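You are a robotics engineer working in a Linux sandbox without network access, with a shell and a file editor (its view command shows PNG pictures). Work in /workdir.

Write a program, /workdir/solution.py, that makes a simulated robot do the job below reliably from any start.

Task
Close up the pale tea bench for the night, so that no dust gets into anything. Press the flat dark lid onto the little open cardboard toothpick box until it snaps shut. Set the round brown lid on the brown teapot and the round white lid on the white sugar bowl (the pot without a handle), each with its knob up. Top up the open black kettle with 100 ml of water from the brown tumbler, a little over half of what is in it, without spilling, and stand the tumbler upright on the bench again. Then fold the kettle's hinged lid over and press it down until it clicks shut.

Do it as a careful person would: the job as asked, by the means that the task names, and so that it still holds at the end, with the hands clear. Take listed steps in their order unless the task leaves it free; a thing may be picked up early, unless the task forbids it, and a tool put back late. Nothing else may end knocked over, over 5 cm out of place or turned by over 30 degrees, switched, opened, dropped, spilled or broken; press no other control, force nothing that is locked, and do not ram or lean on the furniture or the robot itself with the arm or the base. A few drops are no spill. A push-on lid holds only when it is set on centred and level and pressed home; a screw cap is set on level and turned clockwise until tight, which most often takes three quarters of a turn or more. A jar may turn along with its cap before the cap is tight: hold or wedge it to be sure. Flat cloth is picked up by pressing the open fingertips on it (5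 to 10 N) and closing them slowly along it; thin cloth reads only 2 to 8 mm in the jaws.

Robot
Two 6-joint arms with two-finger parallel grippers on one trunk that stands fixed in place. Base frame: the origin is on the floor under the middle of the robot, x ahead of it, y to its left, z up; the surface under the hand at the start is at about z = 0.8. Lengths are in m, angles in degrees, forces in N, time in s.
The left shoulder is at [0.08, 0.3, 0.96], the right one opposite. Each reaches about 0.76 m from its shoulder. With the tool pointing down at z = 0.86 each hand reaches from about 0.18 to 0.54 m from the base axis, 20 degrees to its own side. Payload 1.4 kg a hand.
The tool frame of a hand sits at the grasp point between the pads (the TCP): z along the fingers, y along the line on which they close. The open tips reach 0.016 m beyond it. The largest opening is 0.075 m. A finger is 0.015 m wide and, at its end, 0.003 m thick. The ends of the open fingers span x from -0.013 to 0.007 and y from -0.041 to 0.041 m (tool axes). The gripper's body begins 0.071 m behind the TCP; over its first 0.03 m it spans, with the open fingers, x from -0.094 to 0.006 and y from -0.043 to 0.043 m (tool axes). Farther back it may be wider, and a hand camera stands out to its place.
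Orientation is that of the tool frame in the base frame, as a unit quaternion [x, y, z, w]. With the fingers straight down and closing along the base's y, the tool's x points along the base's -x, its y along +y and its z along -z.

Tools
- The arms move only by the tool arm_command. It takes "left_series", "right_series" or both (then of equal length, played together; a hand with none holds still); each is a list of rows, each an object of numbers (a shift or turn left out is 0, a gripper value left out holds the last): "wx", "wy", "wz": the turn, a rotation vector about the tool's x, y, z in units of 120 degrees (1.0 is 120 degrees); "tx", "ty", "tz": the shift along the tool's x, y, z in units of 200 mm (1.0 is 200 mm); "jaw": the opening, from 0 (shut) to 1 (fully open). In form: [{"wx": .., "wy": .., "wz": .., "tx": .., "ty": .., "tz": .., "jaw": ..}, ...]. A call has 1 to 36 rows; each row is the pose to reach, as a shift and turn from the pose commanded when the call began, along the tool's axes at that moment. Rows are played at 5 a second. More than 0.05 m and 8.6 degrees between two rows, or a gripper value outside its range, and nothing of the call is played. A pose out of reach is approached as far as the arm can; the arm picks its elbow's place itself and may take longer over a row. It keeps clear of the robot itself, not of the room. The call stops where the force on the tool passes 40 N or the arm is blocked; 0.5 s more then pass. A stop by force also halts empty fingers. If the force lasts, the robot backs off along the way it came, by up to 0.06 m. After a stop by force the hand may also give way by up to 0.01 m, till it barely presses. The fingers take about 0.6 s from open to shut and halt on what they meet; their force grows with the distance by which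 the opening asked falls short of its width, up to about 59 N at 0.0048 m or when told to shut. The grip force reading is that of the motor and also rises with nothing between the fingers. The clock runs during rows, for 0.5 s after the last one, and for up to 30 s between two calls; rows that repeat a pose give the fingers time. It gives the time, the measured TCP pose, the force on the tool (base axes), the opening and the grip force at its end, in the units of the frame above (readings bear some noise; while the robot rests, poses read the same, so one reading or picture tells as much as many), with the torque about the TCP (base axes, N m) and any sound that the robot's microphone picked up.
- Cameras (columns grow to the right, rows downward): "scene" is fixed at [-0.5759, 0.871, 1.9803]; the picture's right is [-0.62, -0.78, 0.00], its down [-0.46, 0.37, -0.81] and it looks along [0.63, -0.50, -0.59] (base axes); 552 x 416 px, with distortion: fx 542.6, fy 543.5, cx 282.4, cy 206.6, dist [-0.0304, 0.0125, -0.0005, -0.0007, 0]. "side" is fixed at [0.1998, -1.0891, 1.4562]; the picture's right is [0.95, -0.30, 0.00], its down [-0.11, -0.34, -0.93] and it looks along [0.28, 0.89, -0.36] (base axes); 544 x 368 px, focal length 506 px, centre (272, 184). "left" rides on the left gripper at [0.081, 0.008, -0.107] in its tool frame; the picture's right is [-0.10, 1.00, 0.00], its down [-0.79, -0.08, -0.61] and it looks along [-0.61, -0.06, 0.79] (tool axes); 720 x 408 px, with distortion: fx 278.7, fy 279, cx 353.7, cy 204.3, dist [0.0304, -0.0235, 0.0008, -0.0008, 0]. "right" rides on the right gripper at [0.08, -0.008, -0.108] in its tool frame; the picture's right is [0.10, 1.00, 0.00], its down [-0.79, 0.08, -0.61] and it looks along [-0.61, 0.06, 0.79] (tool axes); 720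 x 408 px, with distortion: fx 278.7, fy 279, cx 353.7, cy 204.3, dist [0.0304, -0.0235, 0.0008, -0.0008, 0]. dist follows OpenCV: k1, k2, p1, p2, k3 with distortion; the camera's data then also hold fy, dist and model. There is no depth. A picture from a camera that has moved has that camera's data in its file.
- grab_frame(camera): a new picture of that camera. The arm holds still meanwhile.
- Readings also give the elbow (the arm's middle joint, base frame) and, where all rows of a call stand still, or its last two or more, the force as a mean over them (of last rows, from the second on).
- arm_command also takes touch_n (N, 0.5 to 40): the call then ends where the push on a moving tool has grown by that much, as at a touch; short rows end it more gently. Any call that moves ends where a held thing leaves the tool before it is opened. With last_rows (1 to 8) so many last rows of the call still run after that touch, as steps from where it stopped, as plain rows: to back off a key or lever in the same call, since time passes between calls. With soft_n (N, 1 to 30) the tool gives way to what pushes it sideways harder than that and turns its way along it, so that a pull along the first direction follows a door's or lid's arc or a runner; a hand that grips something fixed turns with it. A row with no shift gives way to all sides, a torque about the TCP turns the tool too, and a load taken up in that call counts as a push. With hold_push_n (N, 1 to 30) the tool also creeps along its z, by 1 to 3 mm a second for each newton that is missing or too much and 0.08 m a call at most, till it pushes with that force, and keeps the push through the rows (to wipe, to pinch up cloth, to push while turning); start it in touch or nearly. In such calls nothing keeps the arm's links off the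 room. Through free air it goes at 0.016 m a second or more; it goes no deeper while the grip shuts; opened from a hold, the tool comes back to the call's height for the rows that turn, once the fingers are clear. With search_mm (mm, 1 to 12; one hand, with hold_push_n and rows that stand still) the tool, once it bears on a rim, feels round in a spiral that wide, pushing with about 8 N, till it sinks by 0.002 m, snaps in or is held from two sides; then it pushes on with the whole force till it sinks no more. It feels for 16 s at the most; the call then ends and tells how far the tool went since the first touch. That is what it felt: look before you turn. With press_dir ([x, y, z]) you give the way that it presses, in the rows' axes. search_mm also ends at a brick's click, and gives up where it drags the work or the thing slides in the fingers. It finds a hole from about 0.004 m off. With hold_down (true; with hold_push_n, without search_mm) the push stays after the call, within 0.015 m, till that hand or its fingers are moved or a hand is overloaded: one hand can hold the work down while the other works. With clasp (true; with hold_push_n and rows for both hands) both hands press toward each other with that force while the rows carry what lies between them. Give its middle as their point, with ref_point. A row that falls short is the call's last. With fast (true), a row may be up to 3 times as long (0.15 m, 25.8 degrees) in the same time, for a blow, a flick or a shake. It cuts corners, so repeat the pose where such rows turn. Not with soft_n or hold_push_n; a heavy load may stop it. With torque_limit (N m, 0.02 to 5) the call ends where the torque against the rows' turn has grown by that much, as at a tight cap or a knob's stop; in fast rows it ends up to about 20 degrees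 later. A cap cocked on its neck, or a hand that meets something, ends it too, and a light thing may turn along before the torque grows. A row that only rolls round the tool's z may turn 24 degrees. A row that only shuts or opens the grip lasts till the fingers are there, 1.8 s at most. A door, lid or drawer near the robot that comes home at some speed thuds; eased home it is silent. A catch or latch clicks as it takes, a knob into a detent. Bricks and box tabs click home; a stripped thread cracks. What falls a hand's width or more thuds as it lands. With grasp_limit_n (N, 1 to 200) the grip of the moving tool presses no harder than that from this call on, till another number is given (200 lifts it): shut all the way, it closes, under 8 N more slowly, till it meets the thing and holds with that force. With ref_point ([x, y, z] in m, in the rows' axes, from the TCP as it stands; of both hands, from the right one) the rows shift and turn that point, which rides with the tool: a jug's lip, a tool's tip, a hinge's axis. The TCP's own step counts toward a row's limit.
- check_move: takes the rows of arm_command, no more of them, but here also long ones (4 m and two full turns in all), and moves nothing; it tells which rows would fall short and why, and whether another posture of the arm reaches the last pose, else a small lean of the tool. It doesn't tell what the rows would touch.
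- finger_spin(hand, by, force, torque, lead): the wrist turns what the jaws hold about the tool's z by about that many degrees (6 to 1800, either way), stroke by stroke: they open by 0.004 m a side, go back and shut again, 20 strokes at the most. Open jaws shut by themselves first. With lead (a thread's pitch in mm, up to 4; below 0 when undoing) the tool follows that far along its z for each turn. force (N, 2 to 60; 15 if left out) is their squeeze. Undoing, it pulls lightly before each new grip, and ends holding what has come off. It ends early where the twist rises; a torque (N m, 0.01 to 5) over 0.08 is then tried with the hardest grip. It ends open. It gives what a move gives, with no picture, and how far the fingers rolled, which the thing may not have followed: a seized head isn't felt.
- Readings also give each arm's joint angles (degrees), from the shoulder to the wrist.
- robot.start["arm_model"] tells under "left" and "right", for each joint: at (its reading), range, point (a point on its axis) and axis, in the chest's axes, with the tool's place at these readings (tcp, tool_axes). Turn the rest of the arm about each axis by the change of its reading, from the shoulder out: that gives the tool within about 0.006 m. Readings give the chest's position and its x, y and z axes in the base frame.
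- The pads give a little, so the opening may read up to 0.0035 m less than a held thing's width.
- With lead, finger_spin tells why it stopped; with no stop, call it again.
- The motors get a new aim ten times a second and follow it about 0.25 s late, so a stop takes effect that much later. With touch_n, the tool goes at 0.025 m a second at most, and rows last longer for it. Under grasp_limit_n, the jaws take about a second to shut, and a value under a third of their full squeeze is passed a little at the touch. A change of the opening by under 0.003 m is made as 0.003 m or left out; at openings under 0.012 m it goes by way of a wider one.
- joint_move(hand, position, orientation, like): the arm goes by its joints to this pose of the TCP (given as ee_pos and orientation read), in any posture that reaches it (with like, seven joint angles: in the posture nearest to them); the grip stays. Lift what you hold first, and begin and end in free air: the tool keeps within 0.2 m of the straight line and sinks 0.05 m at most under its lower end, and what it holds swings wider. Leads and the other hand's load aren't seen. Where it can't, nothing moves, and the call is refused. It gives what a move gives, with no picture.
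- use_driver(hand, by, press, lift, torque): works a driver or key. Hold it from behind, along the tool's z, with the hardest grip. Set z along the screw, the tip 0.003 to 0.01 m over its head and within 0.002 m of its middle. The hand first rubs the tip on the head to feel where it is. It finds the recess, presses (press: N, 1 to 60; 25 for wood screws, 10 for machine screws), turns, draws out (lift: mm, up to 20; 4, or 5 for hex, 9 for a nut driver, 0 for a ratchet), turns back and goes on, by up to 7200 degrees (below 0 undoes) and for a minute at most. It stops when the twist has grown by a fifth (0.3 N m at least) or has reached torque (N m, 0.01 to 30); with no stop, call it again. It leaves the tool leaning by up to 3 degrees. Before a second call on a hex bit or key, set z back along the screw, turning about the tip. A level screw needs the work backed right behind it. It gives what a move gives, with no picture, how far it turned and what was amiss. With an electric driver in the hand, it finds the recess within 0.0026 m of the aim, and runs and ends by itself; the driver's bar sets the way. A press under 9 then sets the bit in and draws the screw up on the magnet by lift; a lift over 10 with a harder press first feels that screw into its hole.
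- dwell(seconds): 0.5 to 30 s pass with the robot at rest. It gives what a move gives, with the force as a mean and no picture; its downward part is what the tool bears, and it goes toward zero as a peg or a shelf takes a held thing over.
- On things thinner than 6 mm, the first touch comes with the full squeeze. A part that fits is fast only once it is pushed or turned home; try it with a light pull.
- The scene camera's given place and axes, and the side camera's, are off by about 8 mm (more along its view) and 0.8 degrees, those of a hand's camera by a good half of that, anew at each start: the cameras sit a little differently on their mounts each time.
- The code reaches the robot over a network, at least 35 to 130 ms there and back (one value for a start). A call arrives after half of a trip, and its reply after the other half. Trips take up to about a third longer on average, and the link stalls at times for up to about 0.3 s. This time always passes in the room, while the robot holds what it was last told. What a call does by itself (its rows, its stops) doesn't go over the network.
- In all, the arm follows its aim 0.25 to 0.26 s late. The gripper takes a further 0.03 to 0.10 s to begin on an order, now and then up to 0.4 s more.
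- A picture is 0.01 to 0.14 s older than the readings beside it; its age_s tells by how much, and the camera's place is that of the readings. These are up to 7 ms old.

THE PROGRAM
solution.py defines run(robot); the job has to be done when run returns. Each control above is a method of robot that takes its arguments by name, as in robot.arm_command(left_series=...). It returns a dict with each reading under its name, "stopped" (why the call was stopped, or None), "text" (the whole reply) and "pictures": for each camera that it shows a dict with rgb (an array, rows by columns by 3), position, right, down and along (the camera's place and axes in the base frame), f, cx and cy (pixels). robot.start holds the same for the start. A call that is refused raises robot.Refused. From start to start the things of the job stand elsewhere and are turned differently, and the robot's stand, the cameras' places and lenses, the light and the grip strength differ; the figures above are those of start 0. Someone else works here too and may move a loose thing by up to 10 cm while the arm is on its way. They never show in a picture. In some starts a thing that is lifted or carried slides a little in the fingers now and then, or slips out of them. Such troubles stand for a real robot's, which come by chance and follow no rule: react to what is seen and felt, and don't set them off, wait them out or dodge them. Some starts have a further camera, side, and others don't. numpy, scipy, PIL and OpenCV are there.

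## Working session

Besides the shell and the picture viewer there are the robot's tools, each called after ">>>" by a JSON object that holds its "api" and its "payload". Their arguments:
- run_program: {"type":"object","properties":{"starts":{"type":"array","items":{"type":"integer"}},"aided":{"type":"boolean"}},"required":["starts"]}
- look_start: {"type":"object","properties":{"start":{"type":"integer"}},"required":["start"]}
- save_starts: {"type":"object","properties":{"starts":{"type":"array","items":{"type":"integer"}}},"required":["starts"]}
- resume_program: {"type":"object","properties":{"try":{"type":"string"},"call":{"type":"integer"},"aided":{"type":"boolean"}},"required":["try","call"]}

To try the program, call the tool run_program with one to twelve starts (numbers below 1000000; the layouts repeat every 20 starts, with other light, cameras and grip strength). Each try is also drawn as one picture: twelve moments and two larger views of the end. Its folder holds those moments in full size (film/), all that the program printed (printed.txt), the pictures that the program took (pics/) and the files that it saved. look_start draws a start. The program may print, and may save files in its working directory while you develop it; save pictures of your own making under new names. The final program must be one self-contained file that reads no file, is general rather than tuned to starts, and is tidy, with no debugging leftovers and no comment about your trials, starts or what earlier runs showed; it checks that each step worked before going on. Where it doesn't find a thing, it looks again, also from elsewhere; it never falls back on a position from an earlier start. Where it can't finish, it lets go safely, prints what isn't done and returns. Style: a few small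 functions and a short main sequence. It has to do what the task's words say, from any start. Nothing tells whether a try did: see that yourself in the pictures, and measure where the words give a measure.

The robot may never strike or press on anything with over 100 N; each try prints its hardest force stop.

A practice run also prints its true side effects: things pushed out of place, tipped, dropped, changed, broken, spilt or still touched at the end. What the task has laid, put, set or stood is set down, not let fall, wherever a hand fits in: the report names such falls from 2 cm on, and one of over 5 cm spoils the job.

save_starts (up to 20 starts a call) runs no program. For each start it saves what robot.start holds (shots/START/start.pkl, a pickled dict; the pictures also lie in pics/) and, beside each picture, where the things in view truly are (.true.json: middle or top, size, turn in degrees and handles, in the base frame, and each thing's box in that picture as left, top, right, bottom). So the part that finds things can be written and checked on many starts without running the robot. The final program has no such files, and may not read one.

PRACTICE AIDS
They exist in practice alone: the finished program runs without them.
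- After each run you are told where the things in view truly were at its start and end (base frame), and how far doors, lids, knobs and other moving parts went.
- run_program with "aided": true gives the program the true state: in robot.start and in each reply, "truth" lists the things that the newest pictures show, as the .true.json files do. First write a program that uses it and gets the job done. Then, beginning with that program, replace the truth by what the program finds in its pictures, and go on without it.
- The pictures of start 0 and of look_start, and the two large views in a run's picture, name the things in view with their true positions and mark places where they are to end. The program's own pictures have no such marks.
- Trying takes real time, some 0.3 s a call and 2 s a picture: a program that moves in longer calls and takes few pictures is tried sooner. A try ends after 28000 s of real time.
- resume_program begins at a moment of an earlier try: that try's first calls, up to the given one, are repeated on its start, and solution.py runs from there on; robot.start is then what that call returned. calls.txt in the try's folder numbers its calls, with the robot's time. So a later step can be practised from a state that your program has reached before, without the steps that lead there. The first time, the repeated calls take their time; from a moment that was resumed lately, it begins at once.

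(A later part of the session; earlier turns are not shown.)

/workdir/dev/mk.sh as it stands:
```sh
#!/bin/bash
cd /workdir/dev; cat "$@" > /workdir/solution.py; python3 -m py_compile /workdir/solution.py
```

View /workdir/view/a.png

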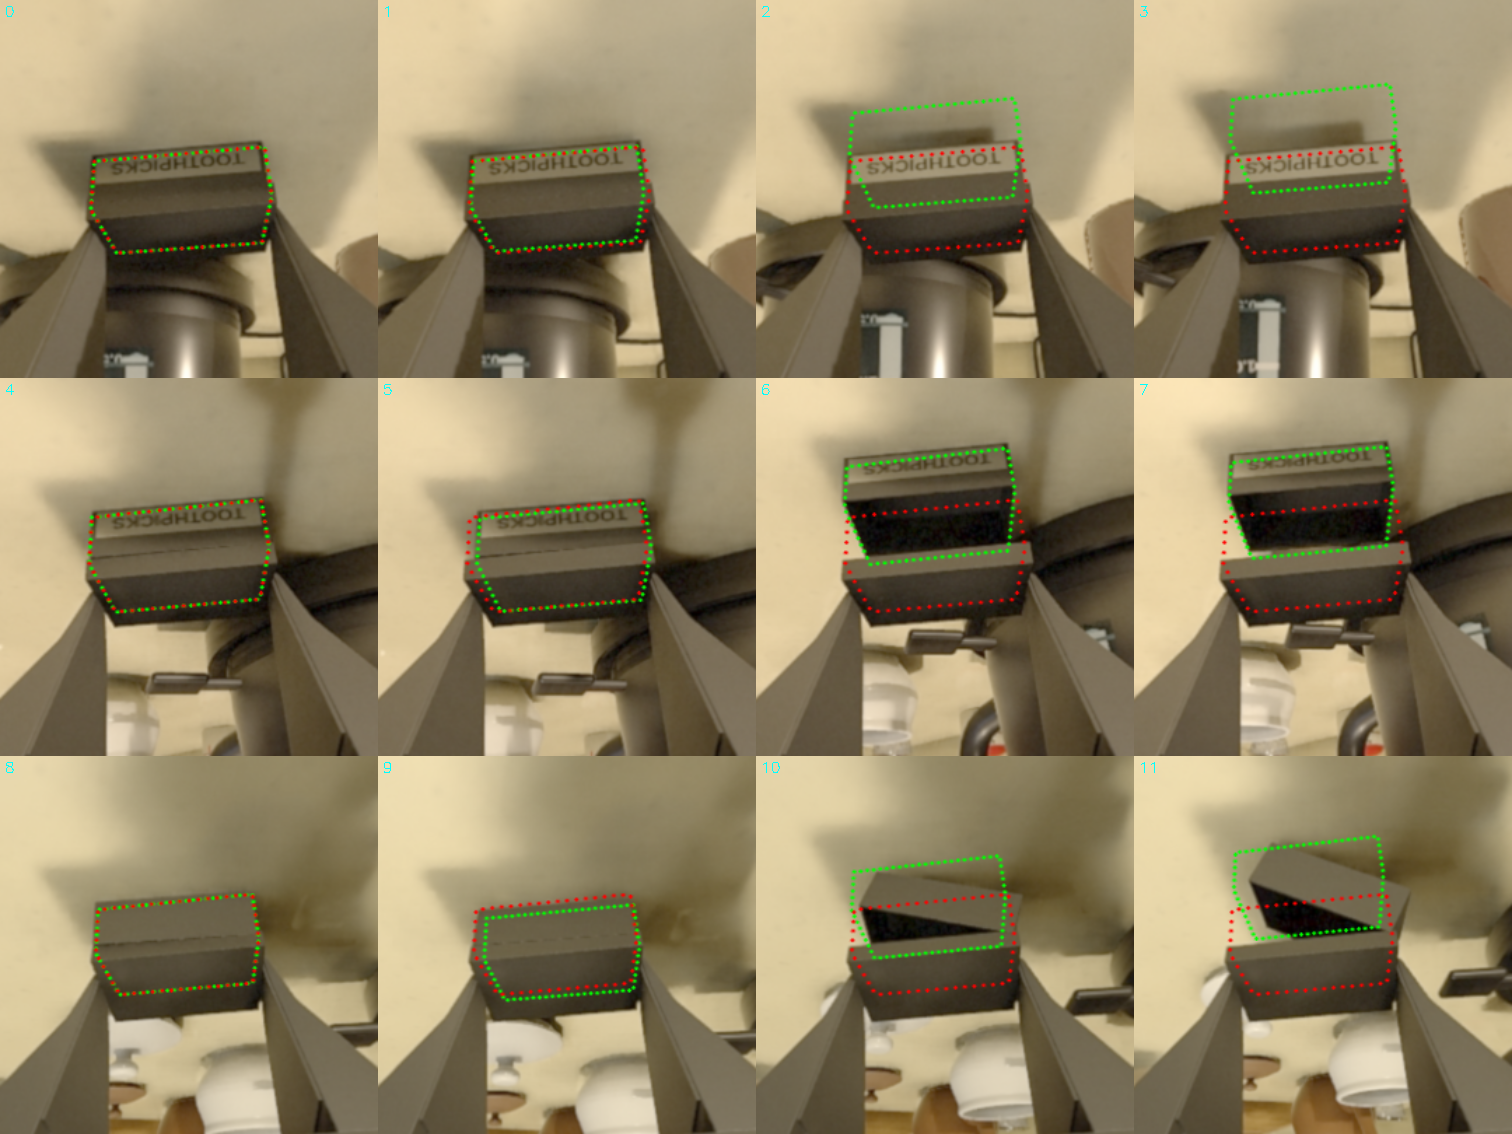

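```bash
cd /workdir; wc -l src/*.py; cat src/mk.sh; cat src/e_job.py
```

```text
    24 src/_restore.py
   155 src/a_geo.py
   165 src/b_view.py
   181 src/c_scene.py
   249 src/d_arm.py
    53 src/dv.py
   323 src/e_job.py
   238 src/e_pour.py
     7 src/ed.py
  1311 src/lib.py
    11 src/mkr.py
    40 src/mkx.py
    30 src/mv.py
     8 src/rel.py
    13 src/t0.py
     8 src/t1.py
     7 src/t10.py
     8 src/t11.py
    13 src/t12.py
    16 src/t13.py
    12 src/t14.py
    14 src/t15.py
    26 src/t16.py
    22 src/t17.py
    16 src/t18.py
     9 src/t19.py
    22 src/t2.py
     9 src/t20.py
    23 src/t21.py
    17 src/t22.py
    23 src/t23.py
    43 src/t24.py
    18 src/t25.py
    14 src/t26.py
    14 src/t27.py
    22 src/t28.py
    27 src/t29.py
    19 src/t3.py
    50 src/t30.py
    16 src/t31.py
     6 src/t32.py
    12 src/t33.py
    20 src/t34.py
    16 src/t35.py
    22 src/t36.py
    20 src/t37.py
    17 src/t38.py
    12 src/t39.py
    28 src/t4.py
    14 src/t40.py
    16 src/t41.py
    14 src/t42.py
    10 src/t43.py
    20 src/t44.py
     8 src/t45.py
    25 src/t46.py
    20 src/t47.py
    17 src/t48.py
    19 src/t49.py
    27 src/t5.py
    19 src/t50.py
    16 src/t51.py
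    14 src/t52.py
     6 src/t53.py
     4 src/t54.py
    16 src/t55.py
    20 src/t56.py
    17 src/t6.py
    17 src/t7.py
    12 src/t8.py
    16 src/t9.py
    52 src/tap.py
    12 src/tr.py
    11 src/x1.py
    18 src/x10.py
    19 src/x11.py
    10 src/x12.py
    16 src/x13.py
     5 src/x14.py
    23 src/x2.py
    30 src/x3.py
    30 src/x4.py
    40 src/x5.py
    17 src/x6.py
    31 src/x7.py
    21 src/x8.py
    20 src/x9.py
  4131 total
#!/bin/bash
cd /workdir/src; cat a_geo.py b_view.py c_scene.py d_arm.py $(ls e_*.py 2>/dev/null) > lib.py; cat lib.py "$@" > /workdir/solution.py; python3 -m py_compile /workdir/solution.py


# ---------------------------------------------------------------- finding, picking up and setting down

VIEWPOINTS = [(40, 0.24, 0.24, 20), (25, 0.27, 0.32, 25), (22, 0.28, 0.26, 52), (5, 0.22, 0.22, 15), (55, 0.27, 0.2, 10),
              (-10, 0.25, 0.25, 15), (45, 0.3, 0.3, 45), (20, 0.28, 0.2, 0), (5, 0.32, 0.3, 45)]


def rise(pose, height):
    return shift(z=height) @ pose


def survey(scene, wanted, least=0):
    """Looks over the bench with both hands, from ever new viewpoints, until the wanted things are found."""
    for count, (heading, radius, height, lean) in enumerate(VIEWPOINTS):
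        if count >= least and all(thing.sure for thing in wanted):
            break
        for arm in scene.arms:
            with suppress(Trouble):
                arm.go(arm.around(-heading * np.sign(arm.pivots[0, 1]), radius, BENCH + height, lean))
                scene.look(arm)
                if heading > 30:
                    arm.park()
    for arm in scene.arms:
        arm.park()
    missing = [thing.name for thing in wanted if not thing.sure]
    if missing:
        raise Trouble("can't find the " + " or the ".join(missing))


def strain(arm, poses, but=(), width=None, least=0.002):
    """How awkward it is for the arm to go through these poses; infinite if it can't."""
    postures = []
    for pose in poses:
        postures.append(arm.solve(pose, postures[-1]) if postures else arm.posture(pose))
        if postures[-1] is None:
            return np.inf
    postures = np.array(postures)
    room = arm.clearance(postures, but, width, landing=True)
    margin = np.degrees(np.minimum(postures - arm.limits[:, 0], arm.limits[:, 1] - postures).min(0))
    cramp = (np.maximum(0, 1 - margin / [20, 20, 52, 10, 30, 15]) ** 2) @ [6, 6, 30, 6, 6, 6]
    twist = norm((postures[0] - arm.limits.mean(1))[4:] * [1, 0.5]) ** 2
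    return cramp + twist + 8 * max(0, 1 - room / 0.025) ** 2 if room > least else np.inf


def cheapest(plans):
    return min(plans, key=lambda plan: plan[0])


def best_plan(plans):
    cost, plan = cheapest(plans)
    if cost == np.inf:
        raise Trouble("no way is within reach and clear of the other things")
    return plan


def confirm(arm, thing, leeway=0.015):
    """Looks at a thing; tells whether it is still where it was thought to be."""
    before = thing.pose
    return arm.scene.look(arm, thing) and norm(gap(before, thing.pose) * [1, 1, 1, 0.05, 0.05, 0.05]) < leeway


def grasp(arm, thing, grip, width, squeeze, backs):
    """Closes the fingers at a pose in the thing's frame, and looks again from these distances on the way."""
    arm.set_jaws(min(JAW, width + 0.024))
    start = thing.pose @ grip @ shift(z=-backs[0])
    arm.go(start)
    for back, leeway in zip(backs, (0.015, 0.006)):
        arm.settle(thing.pose @ grip @ shift(z=-back), 3, tries=3)
        if not confirm(arm, thing, leeway):
            arm.line(start)
            raise Trouble(f"the {thing.name} isn't where it was")
    close_on(arm, thing, grip, width, squeeze)


def close_on(arm, thing, grip, width, squeeze):
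    arm.line(thing.pose @ grip, 0.5, rest=1)
    arm.settle(thing.pose @ grip, 1.2, 2)
    arm.set_jaws(0, grasp_limit_n=squeeze)
    if abs(arm.width - width) > 0.004:
        let_go(arm)
        raise Trouble(f"the fingers missed the {thing.name}")


def lift(arm, thing, weight):
    """Takes up what the fingers have closed on."""
    pose = arm.pose
    arm.thing, arm.held = thing, inv(pose) @ thing.pose
    thing.stands = thing.loose = False
    arm.bear(Z * weight)
    arm.line(rise(pose, 0.03), 0.5)


def backdrop(view, arm, pose):
    """Blinds the view to the floor and the things that lie behind the held one; returns how much of its outline is left."""
    view.pose = pose @ arm.mount
    behind = [part for thing in arm.scene.standing() for part in thing.solids()] + [place(arm.scene.things["kettle"].pose, DROP)]
    view.free = view.unladen * (1 - view.paint(behind, 3))
    view.pose = arm.mount
    return view.share(arm.load, view.free) / (0.01 + view.share(arm.load, view.unladen))


def check_grip(arm):
    if arm.width < 0.006:
        raise Trouble(f"the {arm.thing.name} has slipped out")


def check_hold(arm):
    """Sees how the held thing sits in the fingers now; tells whether the picture has made that clear.
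    The thing is taken to have slid, or even turned, only if that fits the picture much better."""
    check_grip(arm)
    view, thing = arm.picture(), arm.thing
    bare = backdrop(view, arm, arm.pose)
    fits = [(0, Fit(view, arm.load, thing.cue, thing.rough, np.eye(4), spread(0.7, 0.7), reaches=(4, 3, 3)))]
    for doubt, degrees, pitches in ((0.06, 1, [0]), (0.2, 8, [0, -0.2, 0.2])) if bare > 0.6 else ():
        prior = np.diag(np.r_[0.004, 0.001, 0.004, np.radians([1.5, degrees, 1.5])] ** 2)
        fits += [(doubt, Fit(view, arm.load, thing.cue, thing.rough, np.eye(4), prior, np.r_[x, 0, z, 0, pitch, 0], (10, 8, 6, 4, 3, 3)))
                 for x, z, pitch in grid([0, -0.006, 0.006], [0, -0.006, 0.006], pitches)]
    fit = max(fits, key=lambda entry: entry[1].quality - entry[0] - 0.02 * entry[1].strain)[1]
    clear = bare > 0.45 and fit.good(0.7 if thing.period else 0.54, 0.2)
    if clear:
        arm.held = fit.pose @ arm.held
    return clear


def inspect(arm):
    """Holds the load up before bare bench to see how it sits."""
    view = arm.picture()
    poses = [arm.around(heading, radius, BENCH + height, lean)
             for heading, radius, height, lean in grid(np.arange(-45, 46, 15), [0.22, 0.3], [0.07, 0.14, 0.2], [0, -15, 15])]
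    poses.sort(key=lambda pose: norm(gap(arm.pose, pose)[:3]) - 3 * backdrop(view, arm, pose))
    for pose in islice((pose for pose in poses if strain(arm, [pose]) < 4), 0, 9, 3):
        arm.go(pose)
        if check_hold(arm):
            return
    raise Trouble(f"can't see how the {arm.thing.name} sits in the fingers")


def lower(arm, pose):
    """Sets the held thing gently down on a pose from above; returns how far above it has come to rest.
    It never steps back up, since the joints' friction throws the hand about at each reversal."""
    goal = pose @ inv(arm.held)
    above = lambda: arm.pose[2, 3] - goal[2, 3]
    for height in (0.036, 0.027, 0.02, 0.015):
        arm.line(rise(goal, min(height, above())), 0.6, rest=1)
    firm = min(arm.slack, 0) - 0.008
    for _ in range(10):
        aside = above() > 0.0035 and norm(gap(arm.pose, goal)[:2]) > 0.0015
        if above() < -0.003 or arm.slack < firm and not aside:
            break
        arm.line(rise(goal, above() - (0 if aside else 0.005)), 0.4)
    return above()


def let_go(arm, back=0.06):
    arm.relax()
    arm.set_jaws(min(JAW, max(arm.width, 0.02) + 0.02))
    arm.thing = None
    arm.line(arm.pose @ shift(z=-back), 0.6)


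def put_back(arm):
    """Stands the held thing where it came from, or on the nearest free spot."""
    thing = arm.thing
    spots = sorted(grid(*[np.linspace(-0.08, 0.08, 9)] * 2), key=norm)
    poses = (shift(*spot) @ thing.pose for spot in spots)
    fixed = [arm.scene.things["kettle"]]
    pose = next((pose for k, pose in enumerate(poses) if strain(arm, [pose @ inv(arm.held)], [] if k else fixed) < np.inf), thing.pose)
    arm.go(rise(pose @ inv(arm.held), 0.05), 0.6)
    check_hold(arm)
    lower(arm, pose)
    thing.put(pose)
    thing.stands = thing.loose = True
    let_go(arm, 0.08)
    arm.scene.look(arm, thing)


def press(arm, sound, newtons):
    """Presses straight down, harder and harder, until the sound is heard."""
    for _ in range(0, newtons, 3):
        if sound not in arm.scene.heard:
            arm.bear(-3 * Z)
    arm.relax()
    return sound in arm.scene.heard


# ---------------------------------------------------------------- the loose lids

def lid_grips(lid):
    """Ways to hold a lid, as (penalty, the tool's pose in the lid's frame, width)."""
    if lid.period:
        return [((lean / 20) ** 2 + 20 * width,
                 shift(z=0.002 + 0.004 * np.sin(np.radians(lean))) @ pointing(yaw, lean) @ shift(-0.001, 0, -0.016), width)
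                for yaw, width in ((0, 0.037), (90, 0.062)) for lean in (15, 28, 40)]
    knob = lid.parts[-1]
    widest = knob[knob[:, 0] == knob[:, 0].max()].mean(0)
    return [((lean / 30) ** 2, shift(z=widest[2]) @ pointing(0, lean) @ shift(z=-0.008), 2 * widest[0] - 0.001)
            for lean in (0, 15, 30, 40, 46, 51, 55)]


def hovering(tool, base, spot=(0.04, 0, 0.1)):
    """The pose near the seating one in which the base's mouth lies at this spot in the tool frame."""
    return tool @ frame(place(inv(tool) @ base.pose, Z * base.parts[-1][:, 2].max()) - spot)


def outlooks(arm, tool, base):
    """Poses near the seating one from which the camera sees both the base and the held lid, the best first."""
    def hidden(pose):
        arm.scene.aim(view, arm, pose, base)
        shown = view.share(base.solids(), view.free) / 2 + view.share(base.detail.solids(), view.free)
        return 4 * norm(gap(tool, pose)[:3]) - shown - min(0.8, backdrop(view, arm, pose))

    view = arm.picture()
    poses = [hovering(tool, base, spot) for spot in grid([0.02, 0.03, 0.04, 0.05], np.linspace(-0.09, 0.09, 7), [0.095])]
    return sorted((pose for pose in poses if strain(arm, [pose], least=0.01) < np.inf), key=hidden) + [hovering(tool, base)]


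def seatings(arm, lid, base, height, grip, width, least=0.002):
    """The turns in which a lid so held can go on its base, as (cost, its pose in the base's frame)."""
    seats = [shift(z=height) @ turn(Z, angle) for angle in range(0, 360, lid.period or 15)]
    tools = [base.pose @ seat @ grip for seat in seats]
    return [(strain(arm, [tool, hovering(tool, base)], [lid, base], width + 0.015, least), seat) for tool, seat in zip(tools, seats)]


def plan_lid(scene, lid, base, height):
    plans = []
    for arm in scene.arms:
        for penalty, grip, width in lid_grips(lid):
            grips = [turn(Z, angle) @ grip for angle in range(0, 360, lid.period or 15)]
            cost, grip = cheapest((strain(arm, [lid.pose @ grip, lid.pose @ grip @ shift(z=-0.06)], [lid],
                                          min(JAW, width + 0.024)), grip) for grip in grips)
            if cost < np.inf:
                cost += penalty + cheapest(seatings(arm, lid, base, height, grip, width))[0]
            plans.append((cost, (arm, grip, width)))
    return best_plan(plans)


def fetch_lid(scene, lid, base, height, squeeze):
    arm, grip, width = plan_lid(scene, lid, base, height)
    grasp(arm, lid, grip, width, squeeze, (0.06, 0.022))
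    lift(arm, lid, 0.5)
    return arm


def bring_over(arm, base, height):
    """Carries the held lid to just over its base, wherever that is by now; returns the pose it is to have."""
    planned, checked, tried = base.pose, False, []
    for _ in range(6):
        least = 0.002 if norm(gap(planned, base.pose)[:3]) < 0.015 else 0.012
        seat = best_plan(seatings(arm, arm.thing, base, height, inv(arm.held), arm.width, least))
        goals, before = outlooks(arm, base.pose @ seat @ inv(arm.held), base), base.pose
        goal = min(goals, key=lambda goal: sum(norm(gap(goal, other)[:3]) < 0.04 for other in tried))
        arm.go(goal)
        arm.settle(goal, 3, tries=3)
        if not confirm(arm, base):
            if norm(gap(before, base.pose)) < 0.01:
                tried.append(goal)
                base.sure &= len(tried) < 2
                survey(arm.scene, [base])
            checked = False
        elif check_hold(arm) or checked:
            return base.pose @ seat
        else:
            inspect(arm)
            checked = True
    raise Trouble(f"can't get a clear look at the {base.name}")


def cover(base, lid, height):
    base.reshape(base.parts + [part + Z * height for part in lid.parts])


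def hooking(corner, depth, out, slant):
    """The lid's pose in its seat's frame, slanting down by so many mm along its length and width toward
    one corner, which lies so many mm below the box's rim and outside its two walls."""
    low = np.r_[corner * [0.031, 0.0185], 0]
    lean = spin(np.array([-corner[1] * slant[1] / 37, corner[0] * slant[0] / 62, 0]))
    return frame(low + np.r_[corner * out, 7 - depth] / 1000, lean) @ frame(-low)


HOOK = [(-20, (26, 20), (7, 9)), (-12, (18, 15), (7, 9)), (-6, (12, 11), (7, 9)), (-1.5, (7, 7.5), (7, 9)), (2.5, (1.5, 4.5), (7, 9)),
        (4, (-3.5, 2), (7, 9)), (4, (-5.5, -2.5), (2, 6)), (5.5, (-7.5, -5), (0, 0))]


def hook_on(arm, box, seat):
    """Lays the held lid on the box with one corner first. The walls beside it catch the box and draw it into line."""
    way = lambda corner: [seat @ hooking(corner, *stop) @ inv(arm.held) for stop in HOOK]
    for tool in best_plan((strain(arm, way(corner)[1::2], [box]), way(corner)) for corner in grid([-1, 1], [-1, 1])):
        arm.line(tool, 0.3, rest=1)
    box.put(arm.pose @ arm.held)
    return (arm.pose @ arm.held)[2, 3] - seat[2, 3]


def shut_box(scene, lid, box):
    """The lid is pressed only once it has dropped over the box's rim. If it doesn't snap, it is laid on anew;
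    but a box that is wedged in it and rises with it is pressed again."""
    arm = fetch_lid(scene, lid, box, 0.013, 25)
    for attempt in range(6):
        dropped = hook_on(arm, box, bring_over(arm, box, 0.013)) < 0.004 + 0.0005 * attempt
        laid = arm.pose
        for newtons in (18, 24, 30):
            if dropped and press(arm, "snap", newtons):
                let_go(arm)
                return cover(box, lid, 0.013)
            arm.line(rise(laid, 0.02), 0.3)
            if not dropped or scene.track(arm.picture(), arm, box):
                break
            arm.line(laid, 0.3)
    raise Trouble("the box's lid doesn't snap on")


def set_lid(scene, lid, pot):
    height = {"teapot": 0.087, "sugar bowl": 0.058}[pot.name]
    arm = fetch_lid(scene, lid, pot, height, 30)
    for attempt in range(4):
        pose = bring_over(arm, pot, height)
        if -0.005 < lower(arm, pose) < 0.002 + 0.0005 * attempt:
            let_go(arm)
            cover(pot, lid, height)
            scene.look(arm)
            return
        arm.line(rise(arm.pose, 0.03))
    raise Trouble(f"the lid doesn't sit on the {pot.name}")
```

```bash
cd /workdir; cat src/a_geo.py src/b_view.py
```

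```text
"""Close up the tea bench: shut the toothpick box, lid both pots, top up the kettle and shut it.

Things are found by fitting their outlines in the hand cameras' pictures. The same fits tell how
far each hand truly lies from its readings. Poses are 4 x 4 matrices in the base frame.
"""
from contextlib import suppress
from itertools import islice, product

import cv2
import numpy as np
from numpy.linalg import inv, norm
from scipy.linalg import block_diag
from scipy.spatial import ConvexHull
from scipy.spatial.transform import Rotation

BENCH = 0.8
JAW = 0.075
JOINTS = [0, 1, 3, 4, 5, 6]
GIVE = 1 / np.array([80, 80, 80, 25, 10, 10])  # radians that each joint yields per N m
FRICTION = np.radians([0.2, 0.6, 0.4, 0.3, 0.3, 0.25])  # how far each joint trails its command
LASH = np.radians(0.15)  # how far the first joint trails its motor
X, Y, Z = np.eye(3)


class Trouble(Exception):
    """A step can't go on as planned."""


# ---------------------------------------------------------------- geometry

def frame(p=(0, 0, 0), axes=np.eye(3)):
    pose = np.eye(4)
    pose[:3, :3], pose[:3, 3] = axes, p
    return pose


def shift(x=0.0, y=0.0, z=0.0):
    return frame((x, y, z))


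def spin(vector):
    return cv2.Rodrigues(np.array(vector, float))[0]


def turn(axis, degrees):
    return frame(axes=spin(axis * np.radians(degrees)))


def pointing(yaw, lean):
    """Tool axes with the fingers swung from straight down toward the heading yaw."""
    return turn(Z, yaw) @ turn(Y, 180 - lean)


def place(pose, points):
    return np.asarray(points) @ pose[:3, :3].T + pose[:3, 3]


def nudge(pose, step):
    return frame(pose[:3, 3] + step[:3], spin(step[3:]) @ pose[:3, :3])


def gap(a, b):
    """The shift and the rotation vector that nudge pose a onto pose b."""
    return np.r_[b[:3, 3] - a[:3, 3], cv2.Rodrigues(b[:3, :3] @ a[:3, :3].T)[0].ravel()]


def tilt(pose):
    return np.degrees(np.arccos(np.clip(pose[2, 2], -1, 1)))


def spread(mm, degrees):
    return np.diag(np.r_[np.ones(3) * mm / 1000, np.ones(3) * np.radians(degrees)] ** 2)


PLAY = spread(1.5, 0.4)  # what joint offsets don't explain of a hand's error
SEAT = spread(0.3, 0.3)  # how far a standing thing may differ from its model


def grid(*axes):
    return np.stack(np.meshgrid(*axes), -1).reshape(-1, len(axes))


# ---------------------------------------------------------------- shapes: convex parts, given in mm

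def lathe(*profile):
    a = np.linspace(0, 2 * np.pi, 40, endpoint=False)
    return np.vstack([np.c_[r * np.cos(a), r * np.sin(a), z + 0 * a] for r, z in profile]) / 1000


def block(x, y, z):
    return grid(x, y, z) / 1000


def tube(*knots):
    ball = lathe(*[(np.cos(a), np.sin(a)) for a in np.linspace(-1.57, 1.57, 5)])[::5]
    balls = [np.array([x, 0, z]) / 1000 + r * ball for x, z, r in knots]
    return [np.vstack(pair) for pair in zip(balls, balls[1:])]


def fingers(width):
    cuts = [[[front, inner, z], [front, outer, z], [back, inner / 2, z], [back, inner / 2 + 1, z]]
            for z, front, back, inner, outer in ((16, 5.9, -2.1, 0, 3.7), (-7.6, 5.9, -21.9, 0.2, 7.1),
                                                 (-37.4, 6.8, -45.1, 2.6, 18.3), (-56, 7.7, -66, 5, 25))]
    return [(np.array(a + b) / 1000 + Y * width / 2) * [1, side, 1]
            for side in (1, -1) for a, b in zip(cuts, cuts[1:])]


def palm(width):
    reach = width * 500 + 27
    return [block((9, -94), (-reach, reach), (-56, -68)), block((8, -94), (-50, 50), (-66, -95))]


def hand_balls(width):
    """Balls (x, y, z, radius) that fill the gripper, its camera and the wrist."""
    half = width * 500
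    sides = [(1, half + 2, 11, 5), (-4, half + 2, 0, 8), (-12, half + 3, -16, 14), (-18, half + 5, -38, 19),
             (-15, 27, -76, 25), (-45, 27, -76, 27), (-73, 27, -80, 25)]
    middle = [(83, 0, -111, 24), (35, 0, -135, 20), (-43, 0, -125, 42), (-43, 0, -175, 42), (-108, 0, -175, 45)]
    return np.vstack([sides, np.array(sides) * [1, -1, 1, 1], middle]) / 1000


def hinge(angle):
    return shift(0.062, 0, 0.215) @ turn(Y, angle)


OPEN = 82
FLAP = np.maximum(lathe((50, -6), (55.5, -2), (55.5, 1.5), (45, 4.5), (25, 7.5)), [-0.047, -1, -1]) - X * 0.059
KNOB = lathe((5.5, 17), (11.3, 20.3), (11.5, 23.5), (8, 26.5)) - X * 0.0746
SHAPES = {  # name: colour cue, roughness of the model in mm, degrees after which it looks the same (0: round), parts
    "sugar lid": ("white", 0.3, 0, [lathe((38.7, 7.7), (38.7, 9.7), (24, 15.4), (8, 19.5)), lathe((32.3, 0), (32.3, 7.7)),
                                    lathe((5.3, 19), (5.3, 28)), lathe((6, 26.5), (9.3, 30), (9.3, 33), (6, 35.9))]),
    "teapot lid": ("red", 0.8, 0, [lathe((34, 6.4), (34, 7.9), (22, 14.4), (6, 19.4)), lathe((27.5, 0), (27.5, 7)),
                                   lathe((4.1, 19), (4.1, 25)), lathe((4, 24.4), (7.9, 27.4), (7.9, 29.4), (4.5, 32.4))]),
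    "box lid": ("dark", 0.3, 180, [block((-31, 31), (-18.5, 18.5), (0, 8))]),
    "box": ("dark", 0.3, 180, [block((-30, 30), (-17.5, 17.5), (0, 20))]),
    "sugar bowl": ("white", 1.6, 0, [lathe((28.4, 0), (35.8, 11), (42.3, 24), (43.8, 34), (42.8, 42), (40, 51), (37.8, 58)),
                                     lathe((39.1, 60.5), (39.1, 64.4), (37.6, 65.9))]),
    "teapot": ("red", 2.0, 0, [lathe((34.3, 0), (42, 13), (51.4, 30), (55.5, 46), (53.6, 62), (48.9, 78), (37.5, 90)),
                               lathe((34.5, 90), (34.5, 93.5))]),
    "tumbler": ("smoke", 1.6, 0, [lathe((26.3, 0), (28.1, 3), (29.9, 45), (31.7, 87), (33.5, 128.5), (33, 130))]),
    "kettle": ("dark", 2.0, 360, [lathe((78.5, 22), (69.5, 115), (58.5, 211.5)), lathe((87.8, 0), (89.6, 15.3), (87.5, 23.5))]
               + tube((60, 195, 11.3), (105, 195.5, 11.3), (121, 176, 11.3), (127, 85, 11.3), (112, 59, 11.3), (71, 56, 11.3))
               + tube((-50, 178, 17), (-75, 208, 5.3)) + [place(hinge(OPEN), FLAP)]),
}
DETAILS = {  # what is still seen of a thing from close by
    "box": ("dark", 0.3, 180, [block((-29.8, 29.8), (-17.3, 17.3), [20])]),
    "sugar bowl": ("dark", 0.3, 0, [lathe((35, 65.5))]),
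    "teapot": ("dark", 0.3, 0, [lathe((31, 93.5))]),
    "kettle": ("dark", 1.0, 360, [place(hinge(OPEN), KNOB)]),
}
DROP = block(np.linspace(-900, 900, 61), np.linspace(-1175, -275, 31), [0])  # beyond the bench's front edge, in the kettle's frame
CLUTTER = {  # the teapot's handle and spout; the kettle's switch, and the towel, warmer and tray that stand beside it
    "teapot": [lathe((102, 0), (102, 88))],
    "kettle": [block((25, 68), (-108, -55), (25, 52)), block((-290, -160), (-235, -85), (0, 20)),
               block((-760, -360), (-80, 250), (0, 380)), block((550, 970), (-240, 300), (0, 60))]}


# ---------------------------------------------------------------- pictures

class View:
    """An undistorted picture, its colour cues and the pose of its camera."""

    def __init__(self, picture):
        self.f, self.centre = picture["f"], np.array([picture["cx"], picture["cy"]])
        ideal = np.array([[self.f, 0, picture["cx"]], [0, self.f, picture["cy"]], [0, 0, 1]])
        lens = ideal.copy()
        lens[1, 1] = picture.get("fy", self.f)
        rows, columns = picture["rgb"].shape[:2]
        u, v = cv2.initUndistortRectifyMap(lens, np.array(picture.get("dist", [0] * 5), float), None, ideal,
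                                           (columns, rows), cv2.CV_32FC1)
        self.rgb = cv2.remap(cv2.GaussianBlur(picture["rgb"].astype(np.float32), (0, 0), 0.6), u, v, cv2.INTER_LINEAR)
        self.free = ((u > 3) & (u < columns - 4) & (v > 3) & (v < rows - 4)).astype(np.float32)
        axes = np.array([picture["right"], picture["down"], picture["along"]]).T
        self.pose = frame(picture["position"], Rotation.from_matrix(axes).as_matrix())
        self.grey = self.rgb[..., 1].copy()
        self.cues, self.dim = {"dark": -self.grey}, 0.08 * np.percentile(self.grey, 90)

    def bench_colour(self):
        spots = grid(np.linspace(0.35, 0.7, 40), np.linspace(-0.4, 0.45, 80), [BENCH])
        pixels = self.project(spots)
        colours = self.read(self.rgb, pixels[self.read(self.free, pixels) > 0.99]) + 1
        colours = colours[colours[:, 1] > np.percentile(colours[:, 1], 40)]
        unclipped = colours[:, 0] < max(250, np.percentile(colours[:, 0], 10) + 0.1)
        return np.median(colours[unclipped] / colours[unclipped, 1:2], 0)

    def set_cues(self, bench):
        """Cues that are nought on the bench, in light and shadow alike."""
        self.cues["red"] = (2.5 * (self.rgb[..., 0] / bench[0] - self.grey)).astype(np.float32)
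        self.cues["white"] = (2.5 * (self.rgb[..., 2] / bench[2] - self.grey)).astype(np.float32)
        self.cues["smoke"], self.cues["pink"] = self.cues["red"] - self.grey, self.cues["red"] + self.cues["white"]
        self.cues["water"] = self.cues["white"] / 2 - self.cues["red"]

    def local(self, points):
        return (points - self.pose[:3, 3]) @ self.pose[:3, :3]

    def project(self, points):
        c = self.local(points)
        return np.where(c[..., 2:] > 0.01, self.f * c[..., :2] / np.maximum(c[..., 2:], 0.01) + self.centre, -999)

    def read(self, image, pixels):
        if not pixels.size:
            return np.zeros(pixels.shape[:-1] + image.shape[2:])
        table = pixels.reshape(len(pixels), -1, 2).astype(np.float32)
        return cv2.remap(image, table, None, cv2.INTER_LINEAR).reshape(pixels.shape[:-1] + image.shape[2:])

    def hull(self, points):
        points = points[self.local(points)[:, 2] > 0.01]
        pixels = self.project(points)
        corners = cv2.convexHull(pixels.astype(np.float32), returnPoints=False).ravel() if len(points) > 2 else []
        return points[corners], pixels[corners]

    def paint(self, parts, grow):
        mask = np.zeros(self.grey.shape, np.uint8)
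        for _, pixels in map(self.hull, parts):
            if len(pixels):
                cv2.fillPoly(mask, [pixels.round().astype(np.int32)], 1)
        return cv2.dilate(mask, np.ones((2 * grow + 1,) * 2, np.uint8))

    def outline(self, parts, count=120):
        """Points on the silhouette, as dense as count round the first part, and its normals in the picture."""
        hulls = [(points, pixels, np.roll(pixels, -1, 0) - pixels) for points, pixels in map(self.hull, parts) if len(points) > 2]
        if not hulls:
            return np.zeros((0, 3)), np.zeros((0, 2))
        pitch = max(1.5, norm(hulls[0][2], axis=1).sum() / count)
        outward = [sides[:, ::-1] * [1, -1] / (norm(sides, axis=1)[:, None] + 1e-9) for _, _, sides in hulls]
        spots, normals = [], []
        for k, (points, pixels, sides) in enumerate(hulls):
            way = np.r_[0, np.cumsum(norm(sides, axis=1))]
            i, share = np.divmod(np.interp(np.arange(pitch / 2, way[-1], pitch), way, np.arange(len(way))), 1)
            i = i.astype(int) % len(points)
            j = (i + 1) % len(points)
            beside = pixels[i] + sides[i] * share[:, None] + 1.5 * outward[k][i]
            keep = np.ones(len(i), bool)
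            for other in set(range(len(hulls))) - {k}:
                keep &= ((hulls[other][1] * outward[other]).sum(1) - beside @ outward[other].T).min(1) < 0
            depth = self.local(points)[:, 2]
            share = share * depth[i] / (share * depth[i] + (1 - share) * depth[j])
            spots.append((points[i] + (points[j] - points[i]) * share[:, None])[keep])
            normals.append(outward[k][i][keep])
        return np.vstack(spots), np.vstack(normals)

    def share(self, parts, mask):
        """How much of the parts' outline lies within the mask."""
        pixels = self.project(self.outline(parts)[0])
        return self.read(mask, pixels).sum() / (1 + len(pixels))

    def contrast(self, pixels, normals, cue, width):
        """How well each of several placings of an outline parts the cue from its surroundings."""
        inner, outer = pixels - width * normals, pixels + width * normals
        step = self.read(self.cues[cue], inner) - self.read(self.cues[cue], outer)
        light = self.read(self.grey, inner) + self.read(self.grey, outer) + 2 * self.dim
        return ((np.clip(step / light / 0.2, -0.5, 1) - 0.3) * self.read(self.free, pixels)).sum(-1)

    def edges(self, pixels, normals, cue, reach):
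        """The offset along each normal to the clearest edge within reach, and its strength."""
        offsets = np.arange(-reach - 1.5, reach + 1.6, 0.5)
        lines = pixels[:, None] + normals[:, None] * offsets[:, None]
        along = (normals[:, ::-1] * [1, -1])[:, None]
        values = sum(self.read(self.cues[cue], lines + k * along) for k in (-1, 0, 1)) / 3
        grey = self.read(self.grey, lines)
        steps = values[:, :-4] - values[:, 4:]
        left, middle, right, offsets = steps[:, :-2], steps[:, 1:-1], steps[:, 2:], offsets[3:-3]
        strength = middle / ((grey[:, 1:-5] + grey[:, 5:-1]) / 2 + self.dim) * ((middle >= left) & (middle > right))
        best = np.arange(len(pixels)), (strength * (1 - 0.4 * (offsets / reach) ** 2)).argmax(1)
        peak = 0.25 * (left - right)[best] / np.minimum((left - 2 * middle + right)[best], -1e-6)
        return offsets[best[1]] + np.clip(peak, -0.5, 0.5), strength[best]

    def slopes(self, points, normals, pivot):
        """Pixels that each outline point moves outward for a nudge about the pivot."""
        c = self.local(points)
        push = np.c_[normals, -(normals * c[:, :2]).sum(1) / c[:, 2]] * self.f / c[:, 2:] @ self.pose[:3, :3].T
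        return np.c_[push, np.cross(points - pivot, push)]


class Fit:
    """The pose near a guess at which the parts' outline lies on the picture's edges. Blur may swell or
    shrink the outline by some part of a pixel."""

    def __init__(self, view, parts, cue, rough, guess, prior, start=np.zeros(6), reaches=(6, 5, 4, 3, 3, 3), swell=0.6):
        self.step, self.cov, self.pose = start, prior, guess
        self.quality = self.shown = self.strain = self.contrast = 0.0
        known = block_diag(inv(prior), swell ** -2)
        for reach in reaches:
            pose = nudge(guess, self.step)
            points, normals = view.outline([place(pose, part) for part in parts])
            free = view.read(view.free, view.project(points)) > 0.99
            if free.sum() < 12:
                self.quality = self.shown = 0.0
                return
            points, normals = points[free], normals[free]
            offsets, strength = view.edges(view.project(points), normals, cue, reach)
            slopes, found = np.c_[view.slopes(points, normals, pose[:3, 3]), np.ones(len(points))], strength > 0.1
            slack = np.hypot(0.7, rough / 1000 * norm(slopes[:, :3], axis=1))
            wanted, miss = offsets + slopes[:, :6] @ self.step, offsets
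            for _ in range(4):
                weighed = slopes.T * found / (1 + (miss / (0.3 * reach)) ** 2) / (2 * slack) ** 2
                cov = inv(known + weighed @ slopes)
                best = cov @ weighed @ wanted
                miss = wanted - slopes @ best
            self.step, self.cov = best[:6], cov[:6, :6]
            self.quality, self.shown, self.contrast = np.mean(found / (1 + (miss / slack) ** 4)), free.mean(), np.median(strength)
        self.pose = nudge(guess, self.step)
        self.strain = np.sqrt(self.step @ inv(prior) @ self.step)

    def good(self, quality, shown):
        return self.quality > quality and self.shown > shown and self.strain < 4


def camera_mount(view, tool, width):
    """How clearly the fingertips show, and where in the tool frame their outline puts the camera."""
    view.pose = inv(tool) @ view.pose
    parts = fingers(width)
    view.free = view.free * (1 - view.paint(palm(width) + [part for part in parts if part[:, 2].max() < -0.03], 0))
    points, normals = view.outline(parts)
    steps = grid(*[np.linspace(-0.012, 0.012, 17)] * 2, [-0.005, 0, 0.005]) @ view.pose[:3, :3].T
    best = steps[view.contrast(view.project(points + steps[:, None]), normals, "dark", 3).argmax()]
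    prior = spread(4, 0.3)
    centred = [part - view.pose[:3, 3] for part in parts]
    fit = Fit(view, centred, "dark", 0.2, frame(view.pose[:3, 3]), prior, np.r_[best, 0, 0, 0], (8, 6, 4, 3, 2, 2), 0.01)
    return fit.quality, frame(view.pose[:3, 3]) @ inv(fit.pose) @ view.pose
```

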